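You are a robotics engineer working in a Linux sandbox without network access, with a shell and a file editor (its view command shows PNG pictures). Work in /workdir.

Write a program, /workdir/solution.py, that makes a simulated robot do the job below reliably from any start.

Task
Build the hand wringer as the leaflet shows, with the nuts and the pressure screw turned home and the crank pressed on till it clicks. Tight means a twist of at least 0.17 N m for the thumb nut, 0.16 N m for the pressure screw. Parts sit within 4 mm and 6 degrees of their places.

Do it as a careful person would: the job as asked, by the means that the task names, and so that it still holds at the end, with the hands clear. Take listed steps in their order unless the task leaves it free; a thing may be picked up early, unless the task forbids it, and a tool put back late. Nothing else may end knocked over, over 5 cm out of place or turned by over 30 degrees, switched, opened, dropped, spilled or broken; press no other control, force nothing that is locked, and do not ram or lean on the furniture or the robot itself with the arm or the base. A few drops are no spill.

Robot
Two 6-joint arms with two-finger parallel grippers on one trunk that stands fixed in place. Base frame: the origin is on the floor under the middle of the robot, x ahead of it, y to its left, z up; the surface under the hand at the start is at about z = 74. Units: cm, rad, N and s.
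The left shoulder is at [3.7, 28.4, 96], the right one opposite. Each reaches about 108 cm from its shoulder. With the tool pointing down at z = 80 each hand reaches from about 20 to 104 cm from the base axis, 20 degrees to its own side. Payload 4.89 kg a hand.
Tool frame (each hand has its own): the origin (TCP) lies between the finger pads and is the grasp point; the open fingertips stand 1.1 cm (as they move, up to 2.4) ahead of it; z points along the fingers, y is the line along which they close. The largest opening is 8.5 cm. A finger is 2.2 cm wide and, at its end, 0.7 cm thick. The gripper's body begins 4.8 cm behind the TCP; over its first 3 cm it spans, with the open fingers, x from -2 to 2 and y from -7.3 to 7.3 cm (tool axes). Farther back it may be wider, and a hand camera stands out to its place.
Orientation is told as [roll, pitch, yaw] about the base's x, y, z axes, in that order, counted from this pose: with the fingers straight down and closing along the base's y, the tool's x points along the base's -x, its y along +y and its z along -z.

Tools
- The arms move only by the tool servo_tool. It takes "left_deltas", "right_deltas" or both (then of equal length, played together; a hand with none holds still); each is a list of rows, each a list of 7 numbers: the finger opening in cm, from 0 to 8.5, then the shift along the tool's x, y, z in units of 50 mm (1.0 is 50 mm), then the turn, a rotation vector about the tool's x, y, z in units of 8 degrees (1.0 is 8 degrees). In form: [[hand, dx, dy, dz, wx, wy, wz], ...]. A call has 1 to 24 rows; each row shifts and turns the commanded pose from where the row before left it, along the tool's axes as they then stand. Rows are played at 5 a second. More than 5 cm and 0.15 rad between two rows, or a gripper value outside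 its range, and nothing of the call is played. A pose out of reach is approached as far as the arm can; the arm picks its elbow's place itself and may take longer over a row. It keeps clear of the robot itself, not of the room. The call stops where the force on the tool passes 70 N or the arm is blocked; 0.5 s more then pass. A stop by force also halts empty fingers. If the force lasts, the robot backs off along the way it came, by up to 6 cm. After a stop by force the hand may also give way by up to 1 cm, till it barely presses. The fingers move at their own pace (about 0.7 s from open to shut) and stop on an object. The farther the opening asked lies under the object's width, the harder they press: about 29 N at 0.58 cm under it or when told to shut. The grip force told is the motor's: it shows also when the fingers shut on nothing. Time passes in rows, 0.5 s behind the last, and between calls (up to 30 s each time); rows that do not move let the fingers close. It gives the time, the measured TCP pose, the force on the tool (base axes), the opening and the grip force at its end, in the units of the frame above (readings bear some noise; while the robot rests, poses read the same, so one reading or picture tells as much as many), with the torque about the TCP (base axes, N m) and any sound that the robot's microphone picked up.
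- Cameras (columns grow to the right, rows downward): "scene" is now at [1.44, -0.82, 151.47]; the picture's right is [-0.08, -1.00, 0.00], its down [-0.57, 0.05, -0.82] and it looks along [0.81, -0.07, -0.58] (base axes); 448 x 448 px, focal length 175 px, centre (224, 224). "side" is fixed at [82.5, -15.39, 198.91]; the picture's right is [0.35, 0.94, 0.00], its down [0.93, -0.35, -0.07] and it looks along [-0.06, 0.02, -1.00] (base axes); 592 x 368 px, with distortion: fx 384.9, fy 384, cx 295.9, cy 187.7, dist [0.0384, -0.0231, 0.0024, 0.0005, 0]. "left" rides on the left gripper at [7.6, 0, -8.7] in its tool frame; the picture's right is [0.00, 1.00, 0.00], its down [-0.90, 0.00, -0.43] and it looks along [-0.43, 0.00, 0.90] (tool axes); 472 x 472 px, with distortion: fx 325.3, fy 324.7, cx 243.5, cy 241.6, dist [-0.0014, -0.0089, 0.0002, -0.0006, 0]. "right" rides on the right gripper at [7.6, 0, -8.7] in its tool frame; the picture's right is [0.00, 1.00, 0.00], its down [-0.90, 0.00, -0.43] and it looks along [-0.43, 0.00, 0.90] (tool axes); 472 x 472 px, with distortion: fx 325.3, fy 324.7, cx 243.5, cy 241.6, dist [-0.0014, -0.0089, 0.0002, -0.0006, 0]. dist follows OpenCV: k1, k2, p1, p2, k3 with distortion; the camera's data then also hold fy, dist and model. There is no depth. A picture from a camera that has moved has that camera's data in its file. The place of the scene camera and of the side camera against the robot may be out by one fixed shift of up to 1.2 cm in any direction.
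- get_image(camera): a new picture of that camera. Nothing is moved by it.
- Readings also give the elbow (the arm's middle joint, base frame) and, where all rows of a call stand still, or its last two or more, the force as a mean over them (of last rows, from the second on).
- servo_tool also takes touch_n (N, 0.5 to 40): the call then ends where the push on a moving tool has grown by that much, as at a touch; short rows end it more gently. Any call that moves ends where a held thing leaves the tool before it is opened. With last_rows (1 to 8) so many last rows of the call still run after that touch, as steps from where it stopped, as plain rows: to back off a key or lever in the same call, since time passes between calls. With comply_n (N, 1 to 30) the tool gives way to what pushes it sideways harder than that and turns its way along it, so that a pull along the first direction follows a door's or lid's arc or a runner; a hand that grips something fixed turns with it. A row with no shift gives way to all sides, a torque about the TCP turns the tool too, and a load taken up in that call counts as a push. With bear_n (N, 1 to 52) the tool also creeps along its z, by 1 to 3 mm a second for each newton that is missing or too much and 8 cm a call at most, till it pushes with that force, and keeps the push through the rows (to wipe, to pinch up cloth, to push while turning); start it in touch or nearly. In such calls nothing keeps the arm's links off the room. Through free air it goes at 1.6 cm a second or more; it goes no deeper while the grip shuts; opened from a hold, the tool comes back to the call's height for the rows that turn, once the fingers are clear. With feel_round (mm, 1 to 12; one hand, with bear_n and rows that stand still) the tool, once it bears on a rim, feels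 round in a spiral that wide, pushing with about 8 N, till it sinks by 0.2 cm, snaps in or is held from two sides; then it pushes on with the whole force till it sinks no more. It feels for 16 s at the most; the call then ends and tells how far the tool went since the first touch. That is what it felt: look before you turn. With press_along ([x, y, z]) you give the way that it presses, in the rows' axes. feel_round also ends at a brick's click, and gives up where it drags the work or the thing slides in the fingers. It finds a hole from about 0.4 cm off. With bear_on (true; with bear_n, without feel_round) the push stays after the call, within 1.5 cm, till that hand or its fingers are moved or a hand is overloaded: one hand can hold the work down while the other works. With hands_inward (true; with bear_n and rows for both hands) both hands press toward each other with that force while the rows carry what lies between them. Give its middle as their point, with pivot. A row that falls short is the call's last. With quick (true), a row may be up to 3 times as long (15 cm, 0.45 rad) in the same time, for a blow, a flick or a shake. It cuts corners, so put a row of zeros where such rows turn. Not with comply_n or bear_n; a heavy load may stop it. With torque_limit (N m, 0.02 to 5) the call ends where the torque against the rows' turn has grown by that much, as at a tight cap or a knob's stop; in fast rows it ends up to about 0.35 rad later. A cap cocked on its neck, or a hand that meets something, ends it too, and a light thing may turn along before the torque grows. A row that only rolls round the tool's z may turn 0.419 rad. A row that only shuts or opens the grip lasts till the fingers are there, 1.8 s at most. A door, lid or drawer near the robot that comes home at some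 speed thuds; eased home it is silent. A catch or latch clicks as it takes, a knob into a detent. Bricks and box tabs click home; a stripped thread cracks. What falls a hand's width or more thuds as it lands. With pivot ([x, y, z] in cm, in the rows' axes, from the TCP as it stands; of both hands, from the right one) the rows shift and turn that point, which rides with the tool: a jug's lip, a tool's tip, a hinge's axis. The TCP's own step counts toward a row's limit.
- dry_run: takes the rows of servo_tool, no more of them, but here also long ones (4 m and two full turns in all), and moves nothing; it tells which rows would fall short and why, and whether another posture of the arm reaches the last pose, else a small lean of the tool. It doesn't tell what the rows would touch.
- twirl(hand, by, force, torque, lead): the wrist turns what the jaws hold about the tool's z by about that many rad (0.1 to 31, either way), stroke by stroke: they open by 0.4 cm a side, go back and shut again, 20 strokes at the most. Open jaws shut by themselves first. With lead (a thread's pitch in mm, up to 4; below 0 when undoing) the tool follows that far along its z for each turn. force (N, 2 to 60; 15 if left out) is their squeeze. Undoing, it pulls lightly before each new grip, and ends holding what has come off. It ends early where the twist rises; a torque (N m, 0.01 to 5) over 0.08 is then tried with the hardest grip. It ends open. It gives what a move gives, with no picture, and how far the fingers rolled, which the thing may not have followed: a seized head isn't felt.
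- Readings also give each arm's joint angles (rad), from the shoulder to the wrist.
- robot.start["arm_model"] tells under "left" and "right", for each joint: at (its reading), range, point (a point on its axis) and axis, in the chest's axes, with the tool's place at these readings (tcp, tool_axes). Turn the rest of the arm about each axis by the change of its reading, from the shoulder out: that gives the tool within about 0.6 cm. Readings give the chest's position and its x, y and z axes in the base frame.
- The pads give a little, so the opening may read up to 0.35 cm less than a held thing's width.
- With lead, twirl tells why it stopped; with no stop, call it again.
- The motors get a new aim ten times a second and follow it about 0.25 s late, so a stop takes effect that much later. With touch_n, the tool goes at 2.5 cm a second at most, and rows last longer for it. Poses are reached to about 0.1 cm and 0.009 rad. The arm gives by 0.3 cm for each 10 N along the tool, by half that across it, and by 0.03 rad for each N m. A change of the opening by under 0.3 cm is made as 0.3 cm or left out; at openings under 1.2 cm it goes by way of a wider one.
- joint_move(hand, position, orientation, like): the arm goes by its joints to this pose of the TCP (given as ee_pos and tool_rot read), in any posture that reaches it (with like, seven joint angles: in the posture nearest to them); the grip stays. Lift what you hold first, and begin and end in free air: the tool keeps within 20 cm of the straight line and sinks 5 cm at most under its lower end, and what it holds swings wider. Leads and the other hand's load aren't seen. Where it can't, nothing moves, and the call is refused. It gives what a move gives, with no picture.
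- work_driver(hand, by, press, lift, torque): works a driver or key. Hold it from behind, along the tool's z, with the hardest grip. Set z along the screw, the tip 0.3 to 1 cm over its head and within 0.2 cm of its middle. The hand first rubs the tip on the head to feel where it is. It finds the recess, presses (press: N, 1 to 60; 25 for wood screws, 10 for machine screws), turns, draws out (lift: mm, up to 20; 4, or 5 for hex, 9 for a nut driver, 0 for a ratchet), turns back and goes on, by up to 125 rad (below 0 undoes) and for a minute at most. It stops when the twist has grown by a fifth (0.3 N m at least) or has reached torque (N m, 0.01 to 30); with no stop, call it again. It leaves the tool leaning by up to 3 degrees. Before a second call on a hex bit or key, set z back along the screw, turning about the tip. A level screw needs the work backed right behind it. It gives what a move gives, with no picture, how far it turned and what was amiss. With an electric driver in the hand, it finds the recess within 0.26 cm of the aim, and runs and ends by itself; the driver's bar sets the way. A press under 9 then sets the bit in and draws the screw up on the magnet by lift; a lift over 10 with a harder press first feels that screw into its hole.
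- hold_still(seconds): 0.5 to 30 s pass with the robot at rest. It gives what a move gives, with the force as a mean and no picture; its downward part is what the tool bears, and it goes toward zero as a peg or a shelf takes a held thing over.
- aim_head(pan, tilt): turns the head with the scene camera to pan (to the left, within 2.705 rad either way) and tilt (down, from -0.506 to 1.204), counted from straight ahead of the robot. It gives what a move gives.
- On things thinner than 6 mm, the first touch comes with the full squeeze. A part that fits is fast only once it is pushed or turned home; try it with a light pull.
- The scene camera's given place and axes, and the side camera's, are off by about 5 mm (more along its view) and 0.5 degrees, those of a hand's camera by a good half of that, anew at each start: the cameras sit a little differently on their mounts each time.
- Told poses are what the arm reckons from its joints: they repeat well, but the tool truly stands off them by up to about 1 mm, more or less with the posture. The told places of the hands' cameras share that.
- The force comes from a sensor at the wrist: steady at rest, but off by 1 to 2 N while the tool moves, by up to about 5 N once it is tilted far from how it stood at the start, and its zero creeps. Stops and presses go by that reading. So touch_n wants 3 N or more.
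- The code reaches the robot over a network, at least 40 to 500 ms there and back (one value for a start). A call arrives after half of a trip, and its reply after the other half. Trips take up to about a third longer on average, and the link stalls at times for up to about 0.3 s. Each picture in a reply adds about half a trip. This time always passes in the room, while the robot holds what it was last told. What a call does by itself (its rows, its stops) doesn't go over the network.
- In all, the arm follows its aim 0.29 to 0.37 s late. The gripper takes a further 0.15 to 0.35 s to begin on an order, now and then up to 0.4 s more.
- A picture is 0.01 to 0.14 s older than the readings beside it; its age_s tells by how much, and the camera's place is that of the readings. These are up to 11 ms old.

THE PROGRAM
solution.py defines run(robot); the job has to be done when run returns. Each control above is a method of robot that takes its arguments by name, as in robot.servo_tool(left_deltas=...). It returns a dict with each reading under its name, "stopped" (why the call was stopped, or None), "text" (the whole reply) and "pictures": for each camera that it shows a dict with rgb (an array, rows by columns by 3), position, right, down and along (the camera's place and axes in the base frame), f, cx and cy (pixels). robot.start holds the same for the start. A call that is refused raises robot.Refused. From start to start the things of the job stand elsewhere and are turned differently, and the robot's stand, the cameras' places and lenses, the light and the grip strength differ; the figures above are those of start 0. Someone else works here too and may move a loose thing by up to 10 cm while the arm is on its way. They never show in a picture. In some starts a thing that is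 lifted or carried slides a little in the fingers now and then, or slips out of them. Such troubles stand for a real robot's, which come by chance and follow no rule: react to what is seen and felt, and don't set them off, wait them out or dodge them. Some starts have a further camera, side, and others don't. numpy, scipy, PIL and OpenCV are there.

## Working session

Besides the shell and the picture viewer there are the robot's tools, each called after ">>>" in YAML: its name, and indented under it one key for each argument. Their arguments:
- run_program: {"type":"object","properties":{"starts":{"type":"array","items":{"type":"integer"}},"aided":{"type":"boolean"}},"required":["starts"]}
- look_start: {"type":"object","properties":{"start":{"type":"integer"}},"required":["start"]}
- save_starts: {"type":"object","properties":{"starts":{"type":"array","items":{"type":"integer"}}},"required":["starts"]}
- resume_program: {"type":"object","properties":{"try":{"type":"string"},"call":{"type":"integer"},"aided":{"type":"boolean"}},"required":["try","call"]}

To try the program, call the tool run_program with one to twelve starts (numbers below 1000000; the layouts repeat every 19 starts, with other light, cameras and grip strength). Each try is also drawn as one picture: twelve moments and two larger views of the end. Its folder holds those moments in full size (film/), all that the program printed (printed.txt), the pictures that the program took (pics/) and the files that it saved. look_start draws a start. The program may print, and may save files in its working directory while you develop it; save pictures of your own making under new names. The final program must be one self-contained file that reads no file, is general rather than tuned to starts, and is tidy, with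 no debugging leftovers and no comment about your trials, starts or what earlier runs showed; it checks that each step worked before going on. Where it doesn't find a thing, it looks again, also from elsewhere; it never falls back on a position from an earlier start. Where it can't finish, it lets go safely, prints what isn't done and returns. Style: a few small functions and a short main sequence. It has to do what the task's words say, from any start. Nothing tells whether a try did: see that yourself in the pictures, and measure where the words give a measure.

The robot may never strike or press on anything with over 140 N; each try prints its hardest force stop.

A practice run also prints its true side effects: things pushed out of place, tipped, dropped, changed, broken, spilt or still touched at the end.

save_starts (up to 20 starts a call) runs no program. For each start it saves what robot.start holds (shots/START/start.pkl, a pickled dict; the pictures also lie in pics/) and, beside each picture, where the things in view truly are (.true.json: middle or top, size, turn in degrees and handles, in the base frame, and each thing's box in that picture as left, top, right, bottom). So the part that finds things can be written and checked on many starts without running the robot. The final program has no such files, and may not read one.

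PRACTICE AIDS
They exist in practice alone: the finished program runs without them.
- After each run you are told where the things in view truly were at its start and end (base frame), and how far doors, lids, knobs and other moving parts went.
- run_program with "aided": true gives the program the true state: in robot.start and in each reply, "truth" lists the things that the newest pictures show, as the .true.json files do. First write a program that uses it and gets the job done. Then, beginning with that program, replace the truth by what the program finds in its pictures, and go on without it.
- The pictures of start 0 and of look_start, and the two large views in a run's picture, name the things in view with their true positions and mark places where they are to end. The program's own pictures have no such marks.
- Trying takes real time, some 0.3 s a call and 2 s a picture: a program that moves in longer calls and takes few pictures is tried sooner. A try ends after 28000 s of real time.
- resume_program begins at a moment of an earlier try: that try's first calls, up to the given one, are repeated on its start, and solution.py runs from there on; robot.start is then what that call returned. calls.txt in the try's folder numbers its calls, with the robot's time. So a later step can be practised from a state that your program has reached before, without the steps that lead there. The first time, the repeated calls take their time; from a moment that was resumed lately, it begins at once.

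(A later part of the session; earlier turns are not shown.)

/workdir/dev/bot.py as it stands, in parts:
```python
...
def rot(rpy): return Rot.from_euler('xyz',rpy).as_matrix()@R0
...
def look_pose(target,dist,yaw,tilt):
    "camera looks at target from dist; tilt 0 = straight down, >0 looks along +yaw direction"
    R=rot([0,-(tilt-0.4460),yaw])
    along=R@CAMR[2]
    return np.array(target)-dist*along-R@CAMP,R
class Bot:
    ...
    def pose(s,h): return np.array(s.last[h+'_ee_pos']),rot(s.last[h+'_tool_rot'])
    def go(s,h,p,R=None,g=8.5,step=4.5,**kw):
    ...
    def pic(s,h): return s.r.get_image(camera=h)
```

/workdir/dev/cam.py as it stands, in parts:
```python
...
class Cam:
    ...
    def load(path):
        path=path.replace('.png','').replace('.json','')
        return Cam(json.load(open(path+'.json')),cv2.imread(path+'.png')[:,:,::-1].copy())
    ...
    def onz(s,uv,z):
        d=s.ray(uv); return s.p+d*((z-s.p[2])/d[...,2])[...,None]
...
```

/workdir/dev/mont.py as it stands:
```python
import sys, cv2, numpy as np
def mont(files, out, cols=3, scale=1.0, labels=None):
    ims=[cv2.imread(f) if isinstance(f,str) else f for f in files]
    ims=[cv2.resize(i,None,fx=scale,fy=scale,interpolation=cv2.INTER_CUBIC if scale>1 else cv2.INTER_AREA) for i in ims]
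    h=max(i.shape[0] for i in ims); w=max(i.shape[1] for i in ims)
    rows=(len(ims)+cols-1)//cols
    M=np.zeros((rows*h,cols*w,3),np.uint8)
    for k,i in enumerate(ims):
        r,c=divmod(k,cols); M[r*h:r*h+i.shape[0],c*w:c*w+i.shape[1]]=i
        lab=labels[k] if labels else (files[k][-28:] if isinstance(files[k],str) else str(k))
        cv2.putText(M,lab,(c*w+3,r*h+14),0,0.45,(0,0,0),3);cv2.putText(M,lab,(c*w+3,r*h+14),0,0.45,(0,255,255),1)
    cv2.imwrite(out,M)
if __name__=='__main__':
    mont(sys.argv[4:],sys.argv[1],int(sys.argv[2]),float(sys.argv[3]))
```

View /workdir/dev/tmp/a.png

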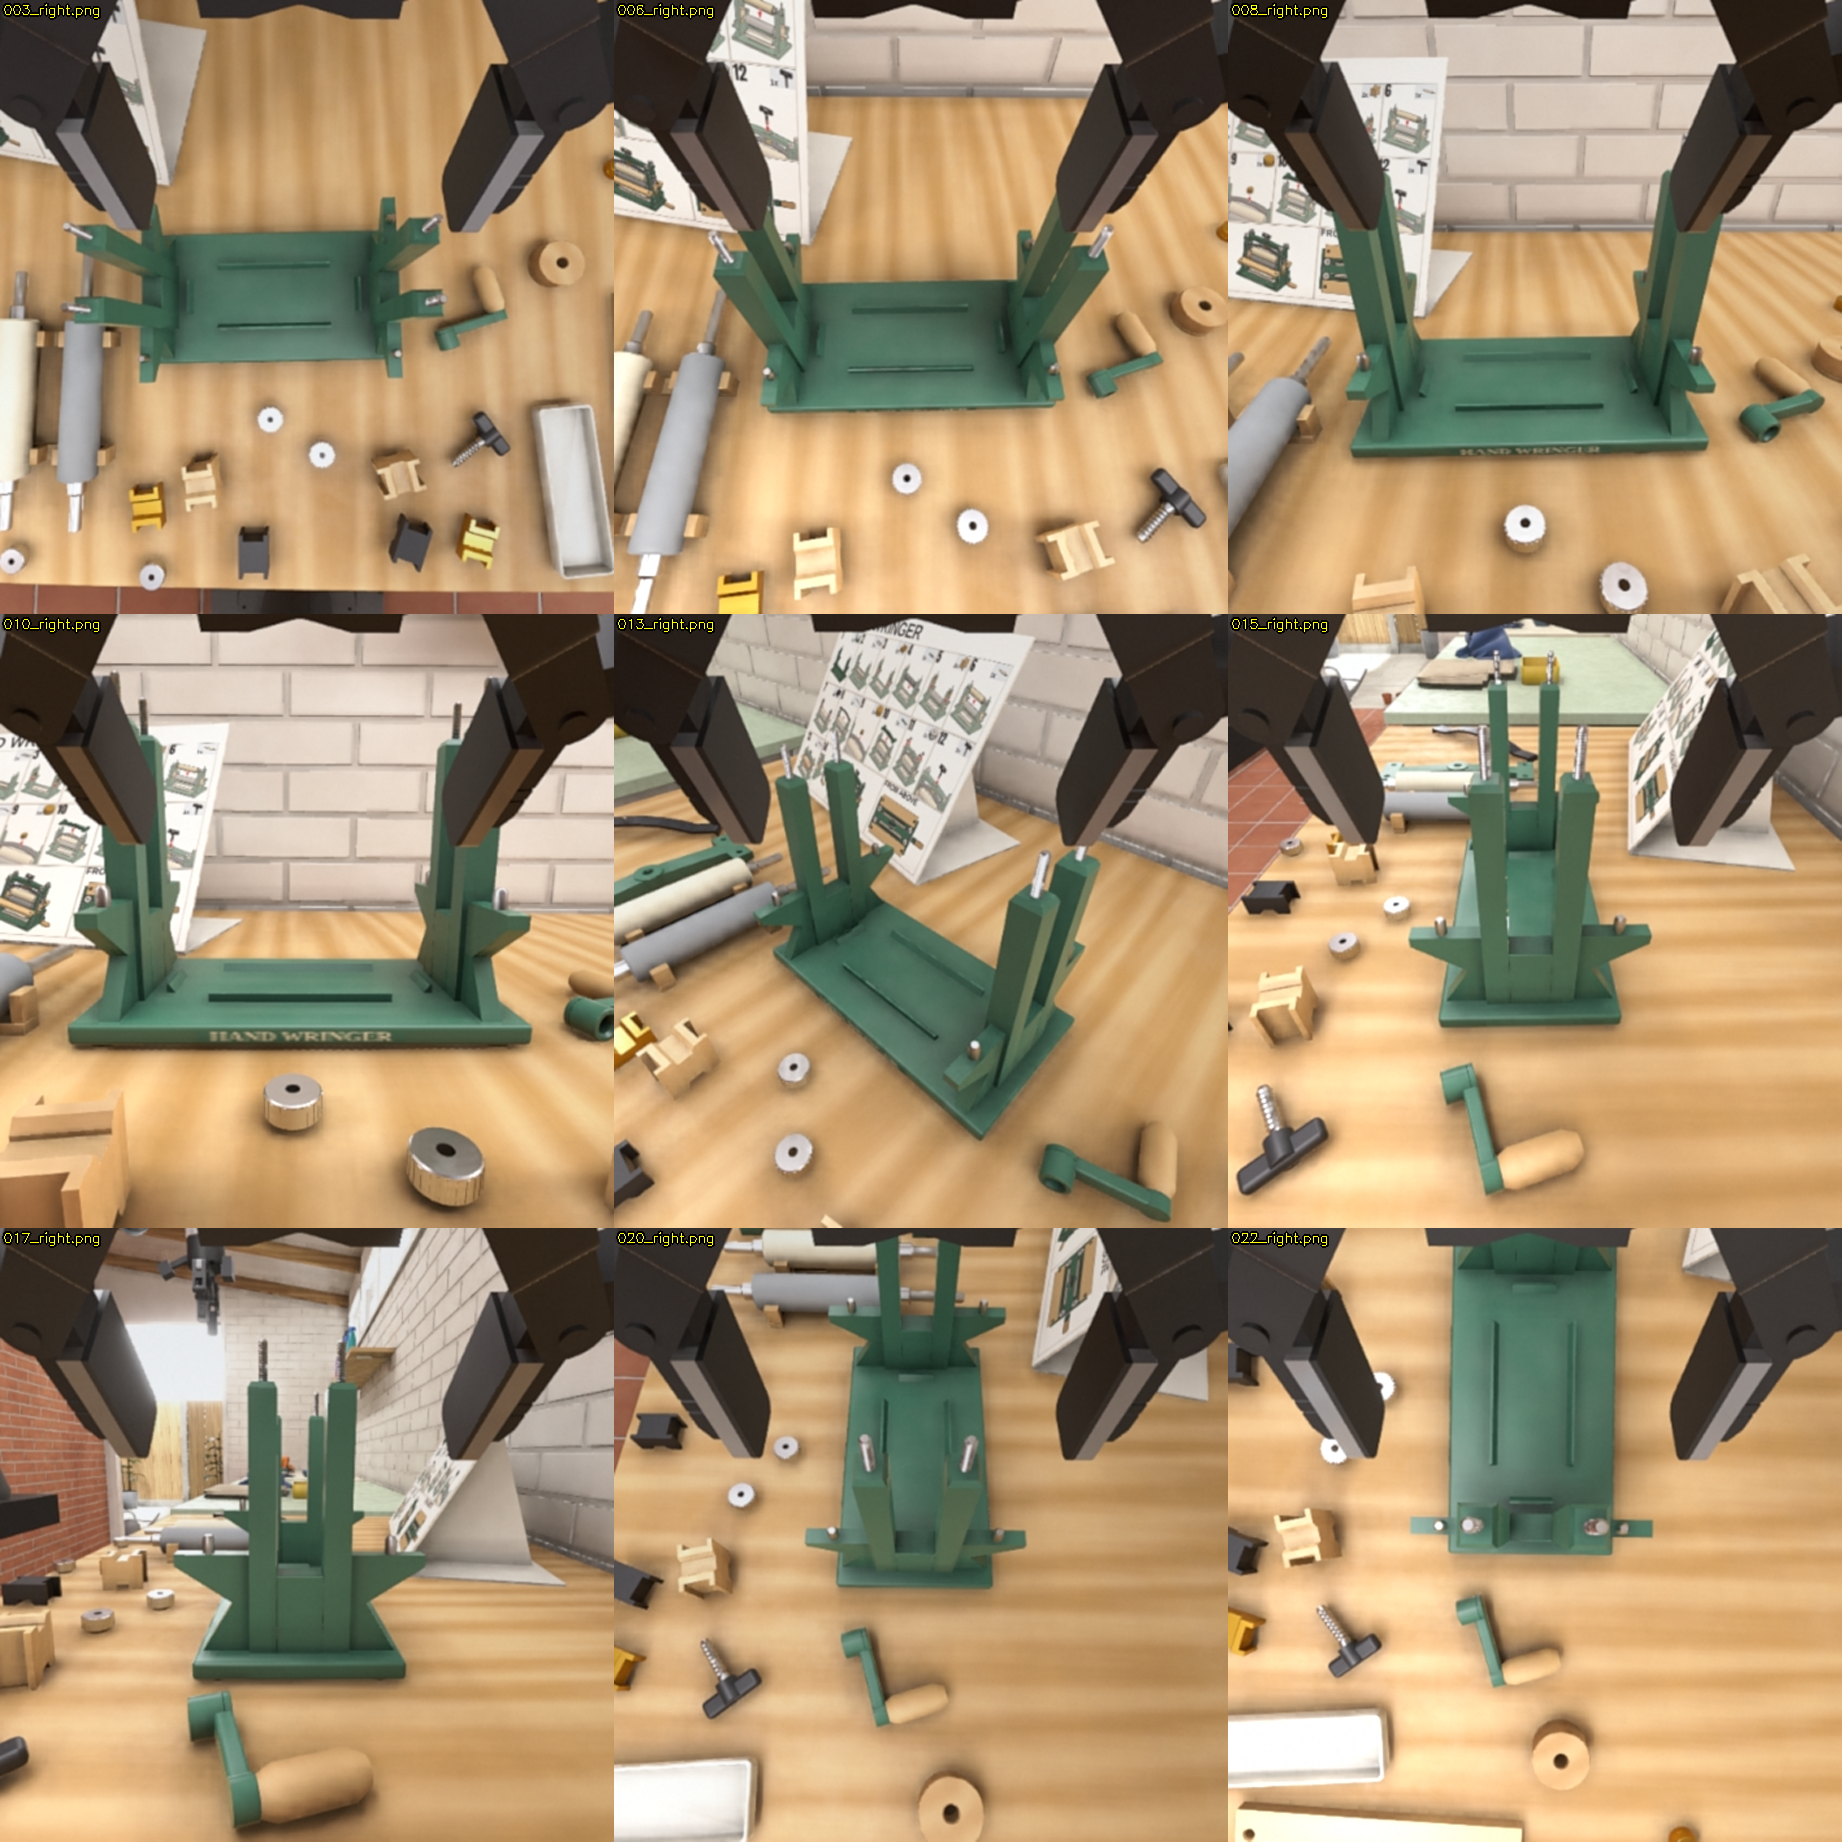

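View /workdir/dev/tmp/b.png

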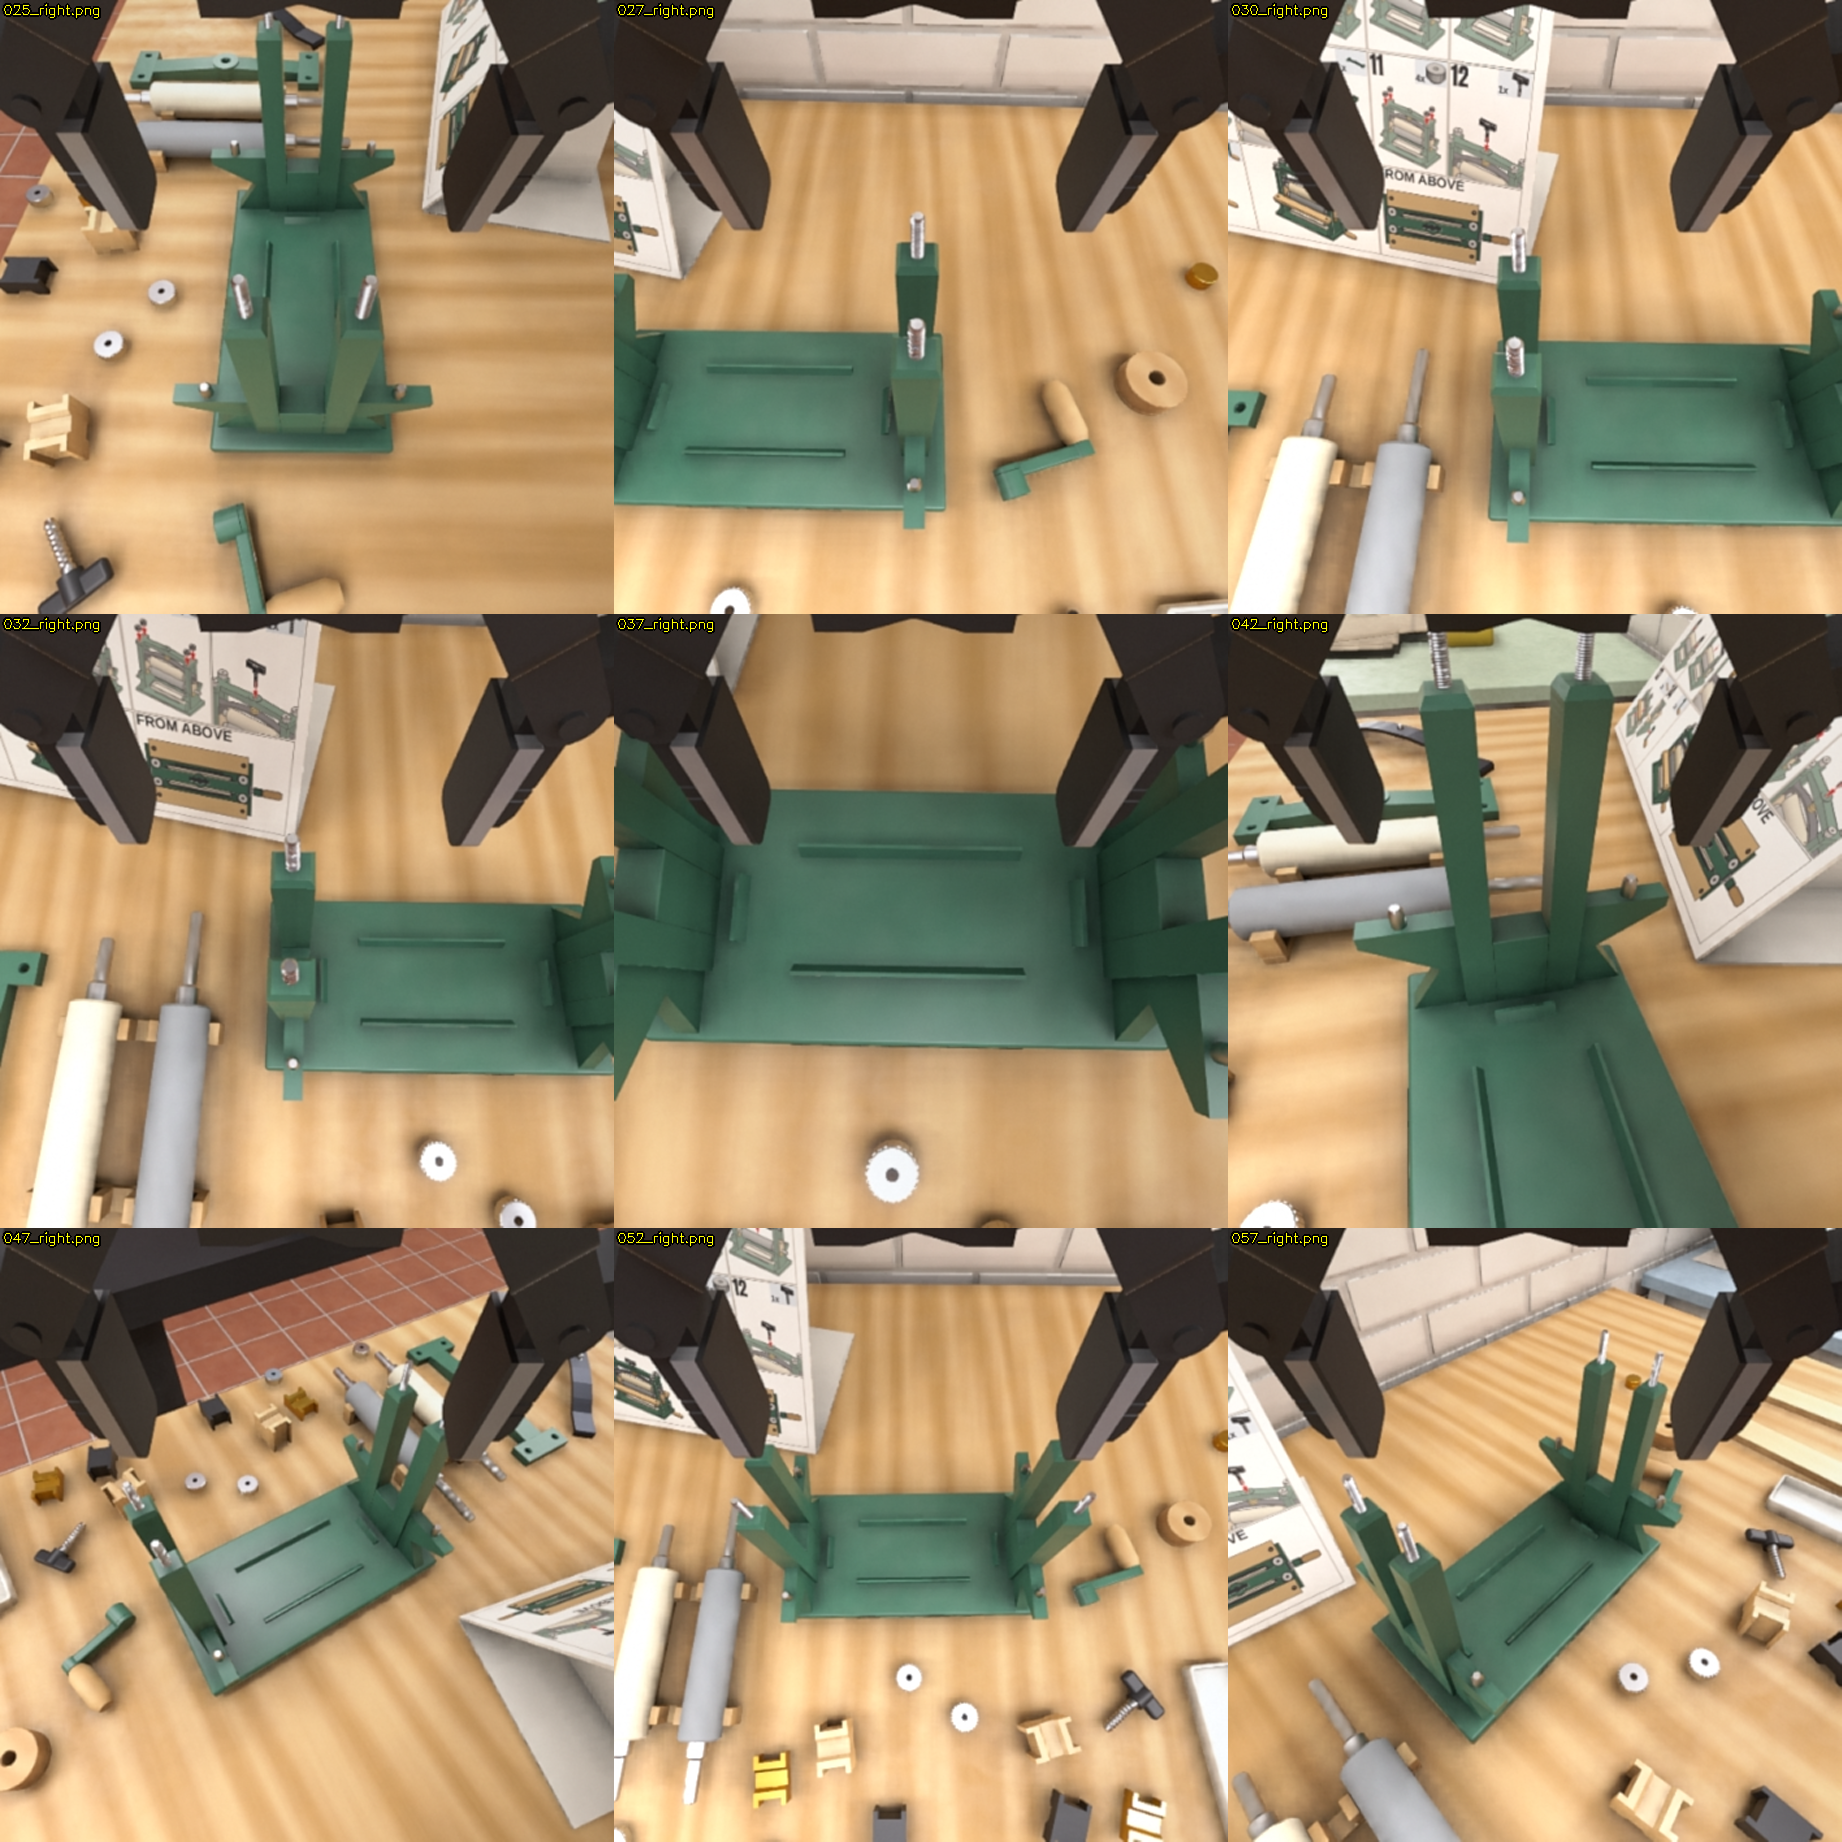

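```bash
cd /workdir; python3 - <<'E'
import sys; sys.path.insert(0,'dev')
from cam import *
c=Cam.load('runs/004_start1/pics/003_right')
def u(x,y): return [471.5-x/1.3,471.5-y/1.3]
for n,p,z in (('nut',(270,419),75.5),('nut',(322,455),75.5),('screw',(483,440),74.7),('crank',(475,320),75),('puck',(561,263),77)):
    print(n,c.onz(u(*p),z))
E
cat > solution.py <<'E'
import sys; sys.path.insert(0,'/workdir/dev')
from bot import *
def run(robot):
    b=Bot(robot)
    D=np.radians
    b.go('left',[50,55,115])
    def look(h,t,d,yaw,tilt,via=None):
        p,R=look_pose(t,d,D(yaw),D(tilt))
        if via:
            b.go(h,[*b.pose(h)[0][:2],via]); b.go(h,[p[0],p[1],via],R)
        b.go(h,p,R); b.pic(h)
    h='right'
    for t,y in (([43.5,-18.8,75],-106),([43.4,-11.9,75],-109),([50.5,-10.5,76],-165+90)):
        look(h,t,16,y+90,0,via=88)
        look(h,t,16,y+90,55)
        look(h,t,16,y+180,55,via=88)
        look(h,t,16,y+135,45)
    t=[52.5,-17.5,75]
    look(h,t,16,0,0,via=90);look(h,t,16,-30,50);look(h,t,16,60,50);look(h,t,17,130,50)
    t=[64,-20,75]
    look(h,t,17,90,0,via=100);look(h,t,17,15,62,via=100);look(h,t,17,100,55,via=100);look(h,t,17,160,50,via=100)
    t=[70.5,-26.5,76]
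    look(h,t,16,0,0,via=100);look(h,t,16,0,60)
    t=[83.4,-35.8,74.7]
    look(h,t,15,0,10,via=90);look(h,t,15,0,62)
    t=[48.8,-28.8,75]
    look(h,t,22,96,0,via=90);look(h,t,19,96,60);look(h,t,22,6,60)
    t=[56.9,-36.7,75]
    look(h,t,24,89,0,via=90);look(h,t,22,89,60);look(h,[46,-36.5,75],15,0,0);look(h,[46,-36.5,75],15,0,50)
    b.go(h,[40,-45,110],rot([0,0,0]))
    h='left'
    t=[39.7,14.5,75]
    look(h,t,15,0,0,via=100);look(h,t,16,0,70)
    t=[58,25,77]
    look(h,t,28,-90,0,via=100);look(h,[47,25,77],16,0,0);look(h,[46,25,77],18,0,70);look(h,[70,25,77],17,0,0,via=100);look(h,[70,24,77],17,-90,50,via=100);look(h,[48,24,77],17,-90,50)
    t=[57.2,38.8,75]
    look(h,t,26,-90,0,via=100);look(h,t,24,-90,65);look(h,t,15,-90,0);look(h,[46,38.8,75],15,0,0);look(h,[46,38.8,75],16,0,60)
    t=[59.7,54.5,75.6]
    look(h,t,26,49,0,via=100);look(h,t,26,49,68);look(h,t,15,49,65);look(h,t,15,49,0);look(h,[50.5,62.5,74.5],15,49,68);look(h,[50.5,62.5,74.5],15,-41,55)
E
```

```text
nut [55.66086881  2.4547211  75.5       ]
nut [52.0539605  -2.92211978 75.5       ]
screw [ 53.43631174 -19.83989386  74.7       ]
crank [ 66.02259353 -19.30353611  75.        ]
puck [ 71.86111149 -27.55914137  77.        ]
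```

```bash
cd /workdir; sed -i 's/t=\[52.5,-17.5,75\]/t=[52.7,-19,75]/; s/t=\[64,-20,75\]/t=[65.5,-18.7,75]/; s/t=\[70.5,-26.5,76\]/t=[71.9,-27.5,76]/' solution.py
```

```text
(no output)
```

>>> run_program:
  starts: [1]
  aided: true

```text
start 1: the program ran to its end; ended at 226 s after 144 calls; force stops 1, the hardest at 212 N; side effects: none; picture: runs/005_start1/film.png
truly, at the start (base frame, cm): wringer frame middle [68.6, 2.4, 84.9], turned -88.0 degrees; drip pan middle [48.8, -28.8, 74.9], turned 6.0 degrees; bronze bearing middle [46.5, 15.3, 74.9], turned -83.0 degrees; bronze bearing middle [43.5, -18.8, 74.9], turned -106.0 degrees; middle bearing middle [50.5, -10.5, 75.9], turned -165.0 degrees; middle bearing middle [49.5, 9.3, 75.9], turned -81.0 degrees; top bearing middle [42.2, 4.1, 75.1], turned -89.0 degrees; top bearing middle [43.4, -11.9, 75.1], turned -109.0 degrees; drive roller middle [59.1, 22.0, 76.7], turned 90.0 degrees; top roller middle [57.8, 29.0, 76.7], turned -90.0 degrees; leaf spring middle [59.7, 54.5, 75.6], turned 139.0 degrees; thrust cup middle [83.4, -35.8, 74.7], turned 169.0 degrees; top bridge middle [57.2, 38.8, 75.0], turned 1.0 degrees; feed board middle [56.9, -36.7, 74.5], turned -1.0 degrees; feed board middle [64.4, -49.0, 74.5], turned 4.0 degrees; thumb nut middle [39.7, 14.5, 74.7], turned -106.0 degrees
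truly, at the end (base frame, cm): wringer frame middle [68.6, 2.4, 84.9], turned -88.0 degrees; drip pan middle [48.8, -28.8, 74.9], turned 6.0 degrees; bronze bearing middle [46.5, 15.3, 74.9], turned -83.0 degrees; bronze bearing middle [43.5, -18.8, 74.9], turned -106.0 degrees; middle bearing middle [50.5, -10.5, 75.9], turned -165.0 degrees; middle bearing middle [49.5, 9.3, 75.9], turned -81.0 degrees; top bearing middle [42.2, 4.1, 75.1], turned -89.0 degrees; top bearing middle [43.4, -11.9, 75.1], turned -109.0 degrees; drive roller middle [59.1, 22.0, 76.7], turned 90.0 degrees; top roller middle [57.8, 29.0, 76.7], turned -90.0 degrees; leaf spring middle [59.7, 54.5, 75.6], turned 139.0 degrees; thrust cup middle [83.4, -35.8, 74.7], turned 169.0 degrees; top bridge middle [57.2, 38.8, 75.0], turned 1.0 degrees; feed board middle [56.9, -36.7, 74.5], turned -1.0 degrees; feed board middle [64.4, -49.0, 74.5], turned 4.0 degrees; thumb nut middle [39.7, 14.5, 74.7], turned -106.0 degrees
9, 93.89] [0.004, 0.452, -1.567] [-1.0, -0.7, -0.6] None
left want [50.1  25.   81.87] got [50.12, 24.97, 81.88] [-0.001, 0.445, -0.002] [0.1, 0.1, 0.2] None
left want [40.6  25.   82.27] got [41.21, 24.97, 82.27] [0.0, -0.694, -0.003] [-0.3, -0.2, -1.9] None
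left want [ 41.21  24.97 100.  ] got [41.23, 24.97, 83.49] [0.0, -0.694, -0.005] [-0.2, -0.9, -2.1] None
left want [ 73.1  25.  100. ] got [73.0, 25.22, 100.09] [-0.002, 0.444, 0.0] [-0.4, 0.8, -0.6] None
left want [73.1  25.   82.87] got [73.16, 24.97, 82.92] [-0.002, 0.444, 0.0] [0.0, 0.0, 0.6] None
left want [ 73.16  24.97 100.  ] got [73.19, 24.92, 100.02] [-0.002, 0.44, 0.0] [-0.8, 0.2, 0.4] None
left want [ 70.   26.5 100. ] got [69.96, 26.41, 99.96] [-0.002, -0.422, -1.567] [0.2, 0.1, 0.0] None
left want [70.   26.5  83.15] got [70.0, 26.5, 83.17] [0.0, -0.433, -1.569] [0.1, 0.6, 0.8] None
left want [48.   26.5  83.15] got [47.99, 26.6, 83.13] [0.0, -0.426, -1.574] [0.0, 0.5, -0.5] None
left want [ 47.99  26.6  100.  ] got [48.02, 26.52, 100.06] [-0.002, -0.422, -1.574] [0.0, 0.3, -0.2] None
left want [ 57.2  35.7 100. ] got [57.23, 35.74, 100.04] [0.003, 0.444, -1.572] [-0.8, -0.4, -0.6] None
left want [57.2  35.7  89.87] got [57.14, 35.72, 89.83] [-0.002, 0.445, -1.571] [-0.1, -0.4, -0.3] None
left want [57.2  49.16 83.25] got [57.25, 49.01, 83.27] [0.004, -0.688, -1.571] [0.0, 0.1, 0.4] None
left want [57.2  35.7  78.87] got [57.12, 35.66, 78.86] [0.002, 0.445, -1.567] [-0.7, -0.6, -0.4] None
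left want [49.1  38.8  78.87] got [49.09, 38.87, 78.92] [-0.002, 0.447, -0.005] [-0.6, 0.3, 0.1] None
left want [43.33 38.8  80.12] got [44.18, 38.8, 79.98] [0.004, -0.454, -0.002] [-0.5, -0.6, -1.5] None
left want [ 44.18  38.8  100.  ] got [44.18, 38.81, 100.0] [0.004, -0.454, -0.002] [-0.9, 0.3, -1.7] None
left want [ 61.74  56.84 100.  ] got [61.72, 56.92, 99.92] [0.0, 0.448, 0.854] [-0.9, 0.8, 0.2] None
left want [61.74 56.84 90.47] got [61.75, 56.83, 90.49] [0.0, 0.45, 0.852] [-0.2, 0.6, 1.1] None
left want [51.42 44.97 84.05] got [51.5, 44.95, 83.96] [0.002, -0.742, 0.86] [-0.9, -0.2, -2.1] None
left want [58.26 52.84 80.05] got [58.32, 52.88, 80.01] [0.002, -0.689, 0.854] [-0.9, -0.2, -2.2] None
left want [61.74 56.84 79.47] got [61.71, 56.78, 79.49] [0.0, 0.447, 0.855] [-0.8, 0.9, 0.4] None
left want [48.91 60.67 78.83] got [48.91, 60.74, 78.95] [-0.005, -0.74, 0.853] [-0.9, -0.4, -1.5] None
left want [49.45 63.41 79.26] got [49.44, 63.41, 79.22] [0.002, -0.515, -0.714] [-0.4, -0.6, -1.2] None
```

```bash
cd /workdir; grep -v None runs/005_start1/printed.txt; grep -n -B3 -A2 -v None runs/005_start1/printed.txt | cut -c1-150; python3 - <<'E'
import cv2,sys,glob
sys.path.insert(0,'dev')
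from mont import mont
fs=sorted(glob.glob('runs/005_start1/pics/*_right.png'))[1:]
ims=[cv2.rotate(cv2.imread(f),cv2.ROTATE_180) for f in fs]
L=[f[-13:] for f in fs]
c=[i[150:310,148:308] for i in ims]
mont(c[:12],'dev/tmp/a.png',4,2.9,L)
c=[i[130:330,128:328] for i in ims]
mont(c[12:24],'dev/tmp/b.png',4,2.3,L[12:])
mont([i[110:350,:] for i in ims[24:]],'dev/tmp/c.png',2,1.9,L[24:])
E
```

```text
right want [ 65.5  -15.6   80.87] got [65.58, -15.45, 89.8] [0.003, 0.44, 1.574] [1.2, -0.1, 0.0] stopped in row 5 (right hand): the force on the tool passed its limit at 212 N (the readings are from after the stop); the commanded pose is now the measured one
31-right want [ 54.31 -20.92  81.15] got [54.22, -20.93, 81.12] [0.003, -0.433, 2.267] [-0.4, -0.5, 1.6] None
32-right want [ 54.22 -20.93 100.  ] got [54.26, -20.92, 99.98] [0.002, -0.429, 2.264] [-0.3, -0.7, 1.2] None
33-right want [ 65.5 -15.6 100. ] got [65.44, -15.46, 100.05] [-0.003, 0.45, 1.572] [0.7, -0.3, -0.2] None
34:right want [ 65.5  -15.6   80.87] got [65.58, -15.45, 89.8] [0.003, 0.44, 1.574] [1.2, -0.1, 0.0] stopped in row 5 (right hand): the force on the t
35-right want [ 65.58 -15.45 100.  ] got [65.58, -15.46, 100.15] [0.002, 0.44, 1.574] [0.9, 0.3, -0.5] None
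36-right want [ 61.9  -19.67 100.  ] got [61.83, -19.67, 100.01] [0.0, -0.637, 0.263] [-1.1, 1.2, -1.2] None
```

View /workdir/dev/tmp/a.png

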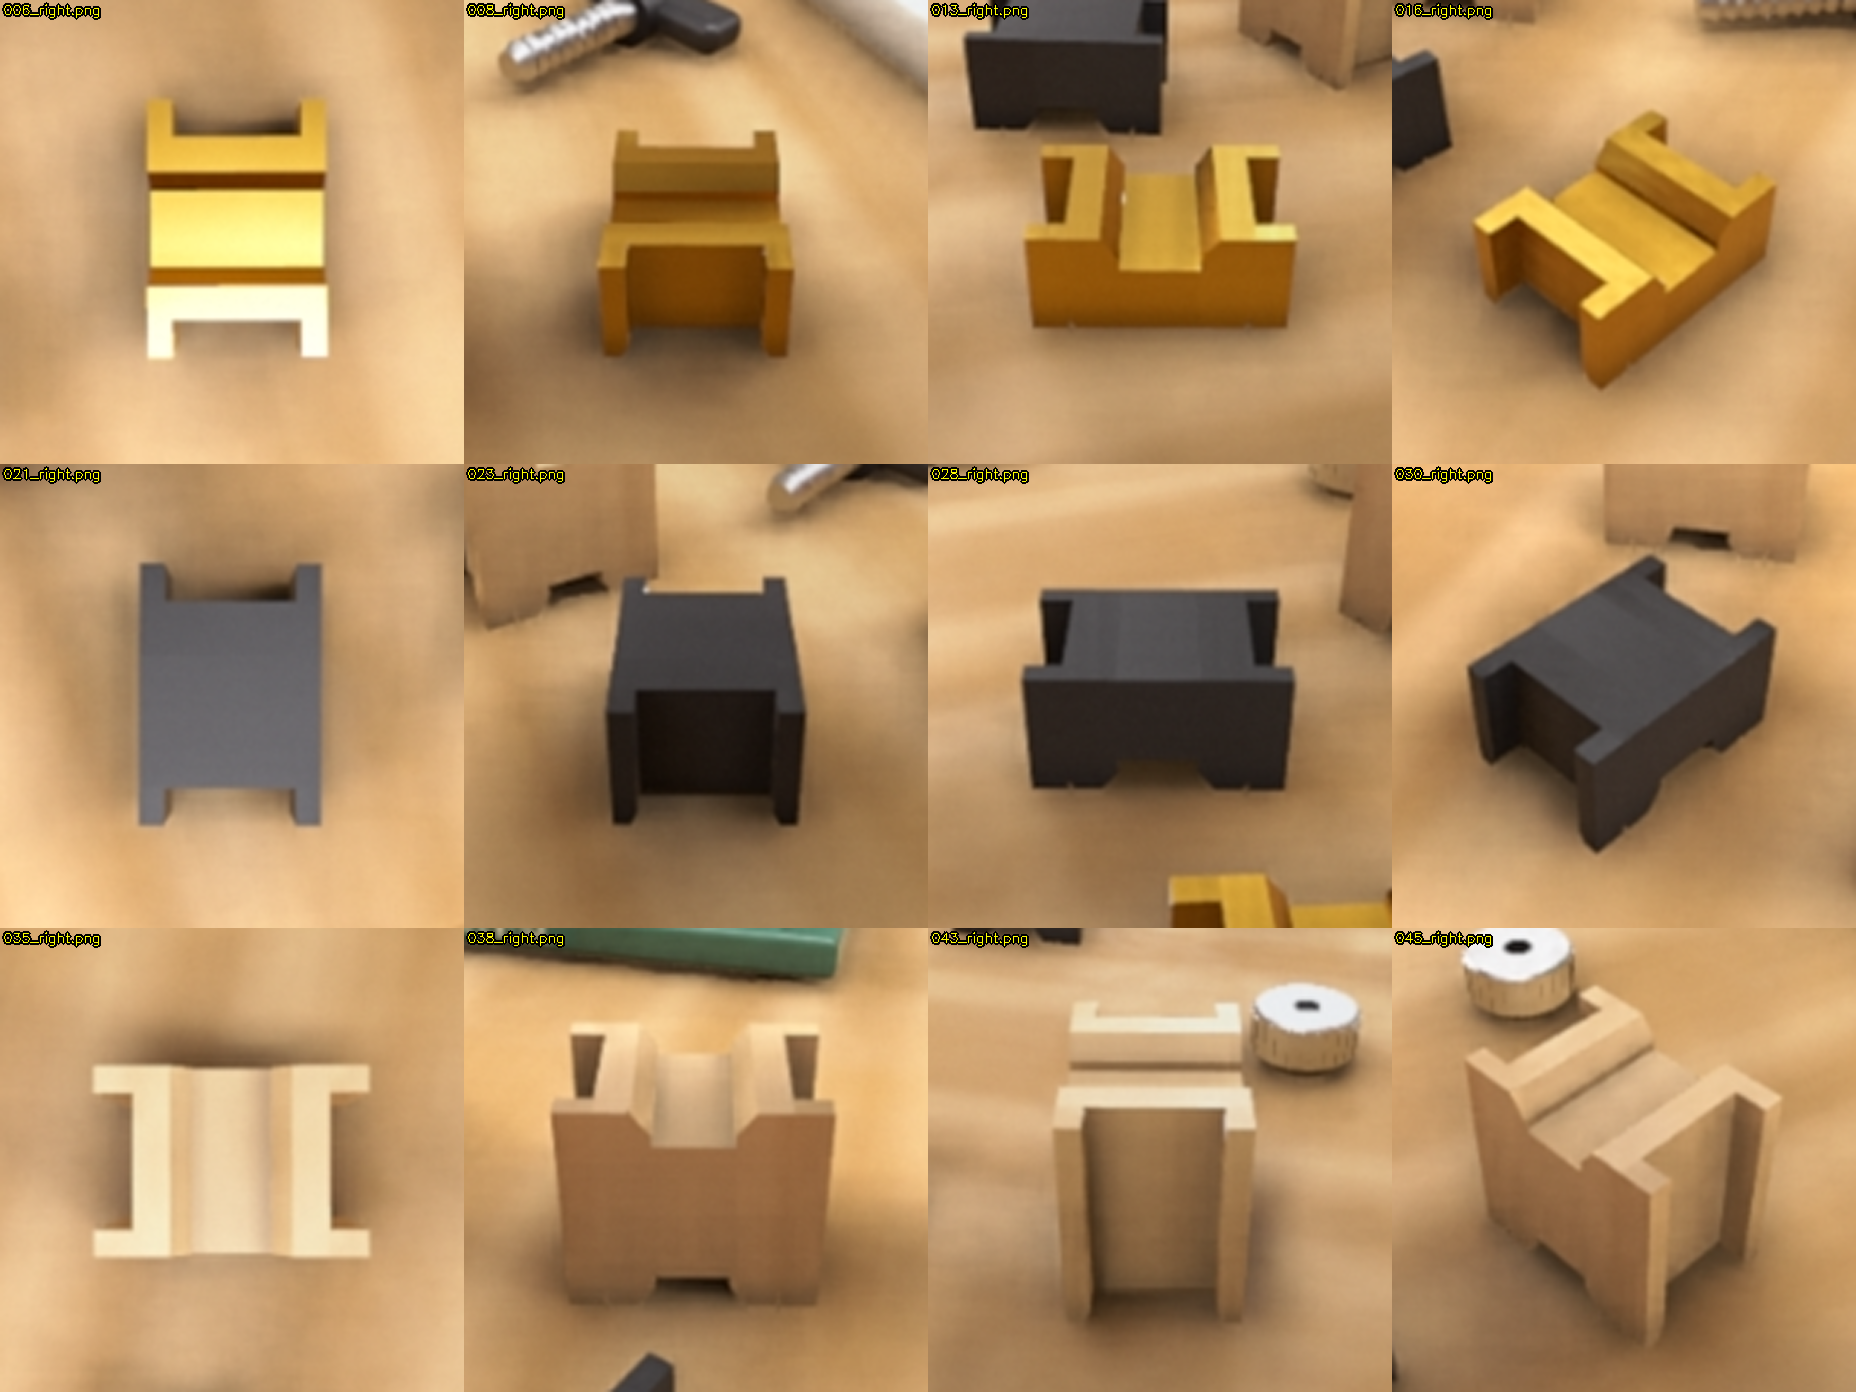

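View /workdir/dev/tmp/b.png

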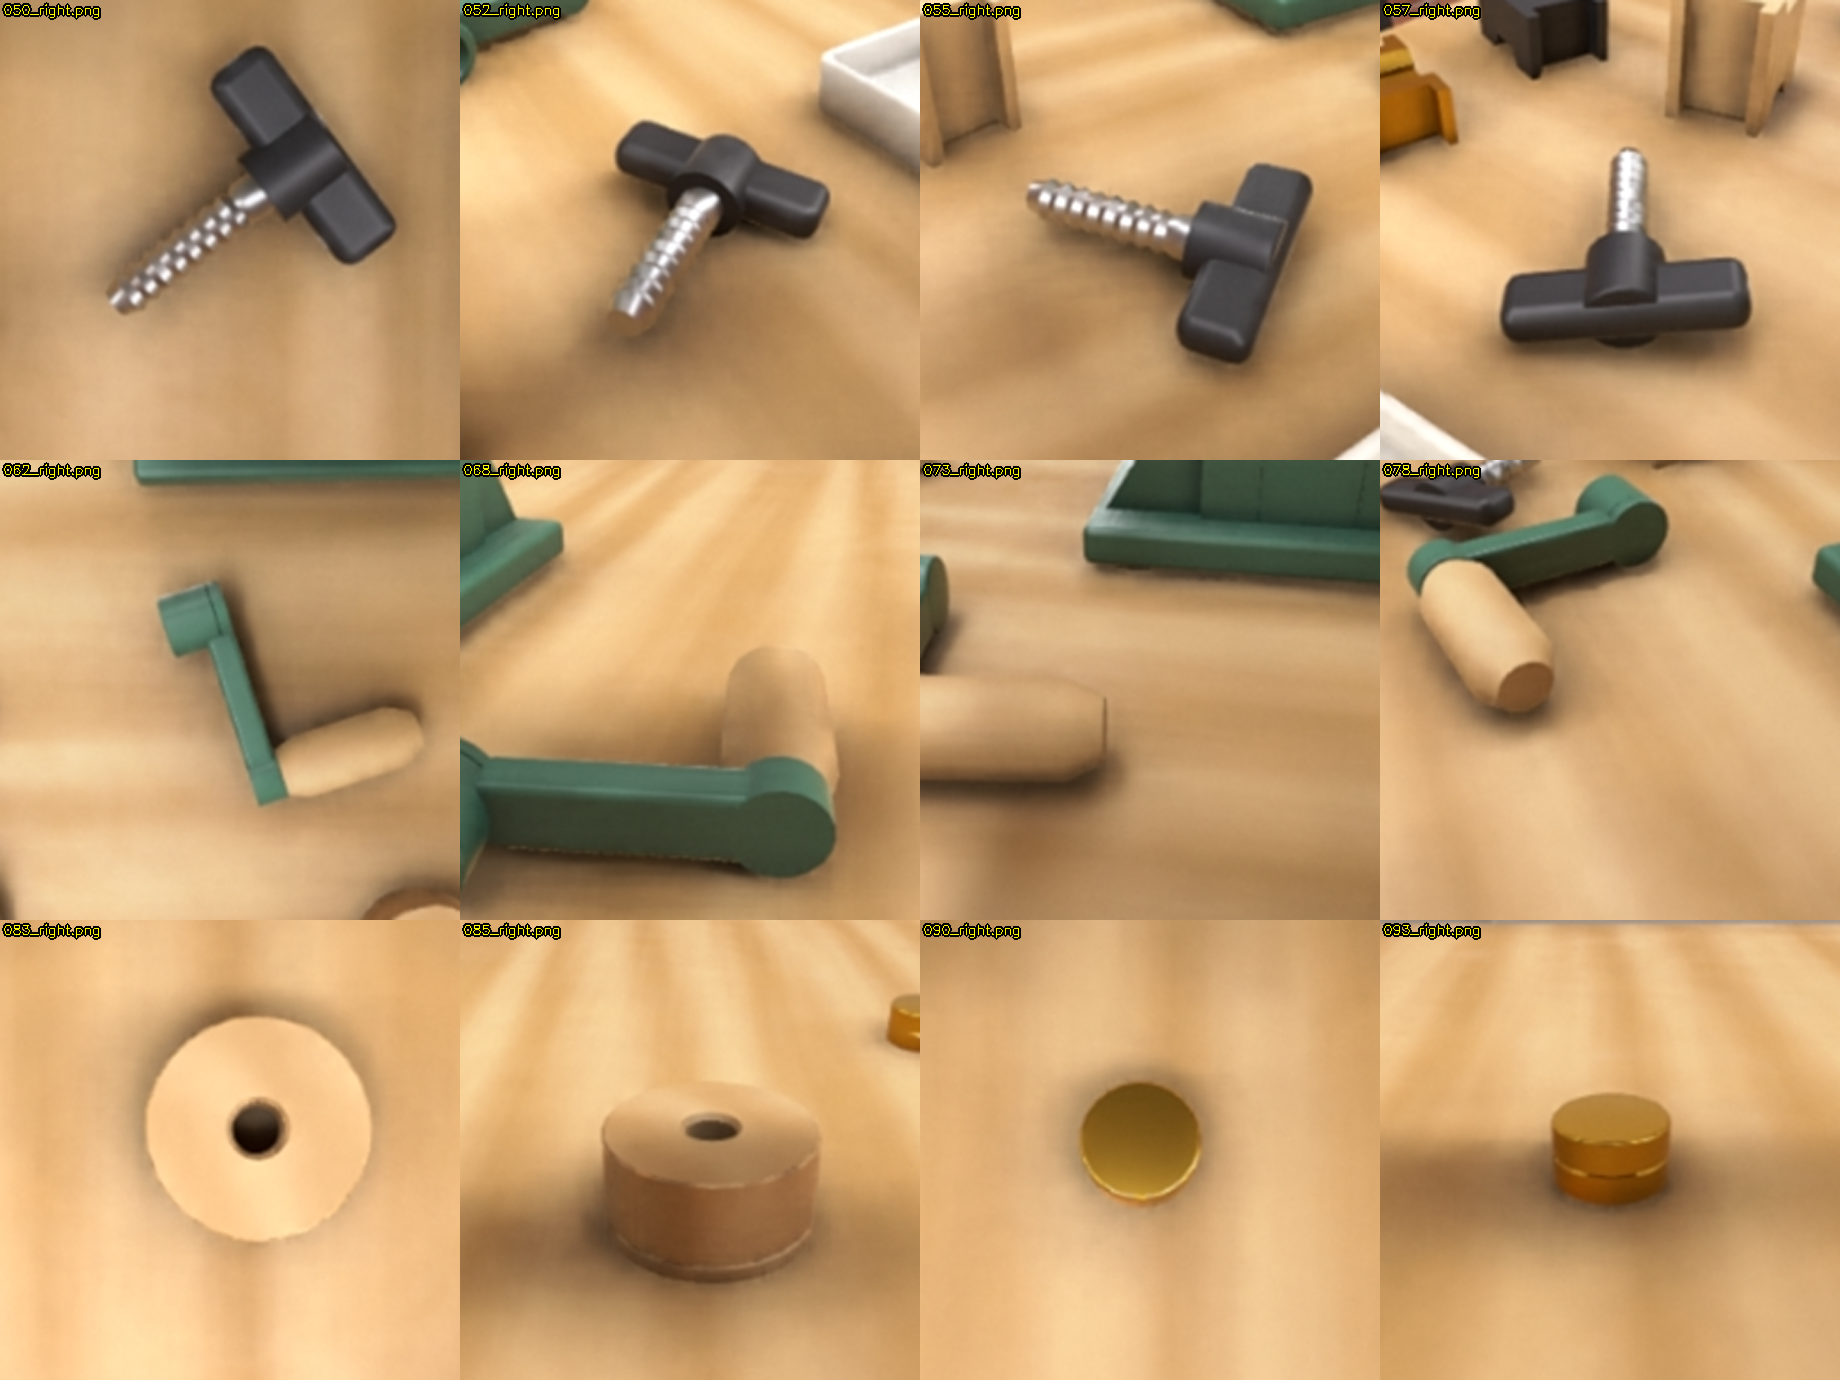

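```bash
cd /workdir; python3 - <<'E'
import cv2,sys,glob
sys.path.insert(0,'dev')
from mont import mont
fs=sorted(glob.glob('runs/005_start1/pics/*_right.png'))[25:]+sorted(glob.glob('runs/005_start1/pics/*_left.png'))[1:]
ims=[cv2.rotate(cv2.imread(f),cv2.ROTATE_180) for f in fs]
L=[f[-13:] for f in fs]
print(len(fs))
mont([i[130:330,30:430] for i in ims[:15]],'dev/tmp/a.png',3,1.5,L)
mont([i[130:330,30:430] for i in ims[15:]],'dev/tmp/b.png',3,1.5,L[15:])
E
```

```text
26
```

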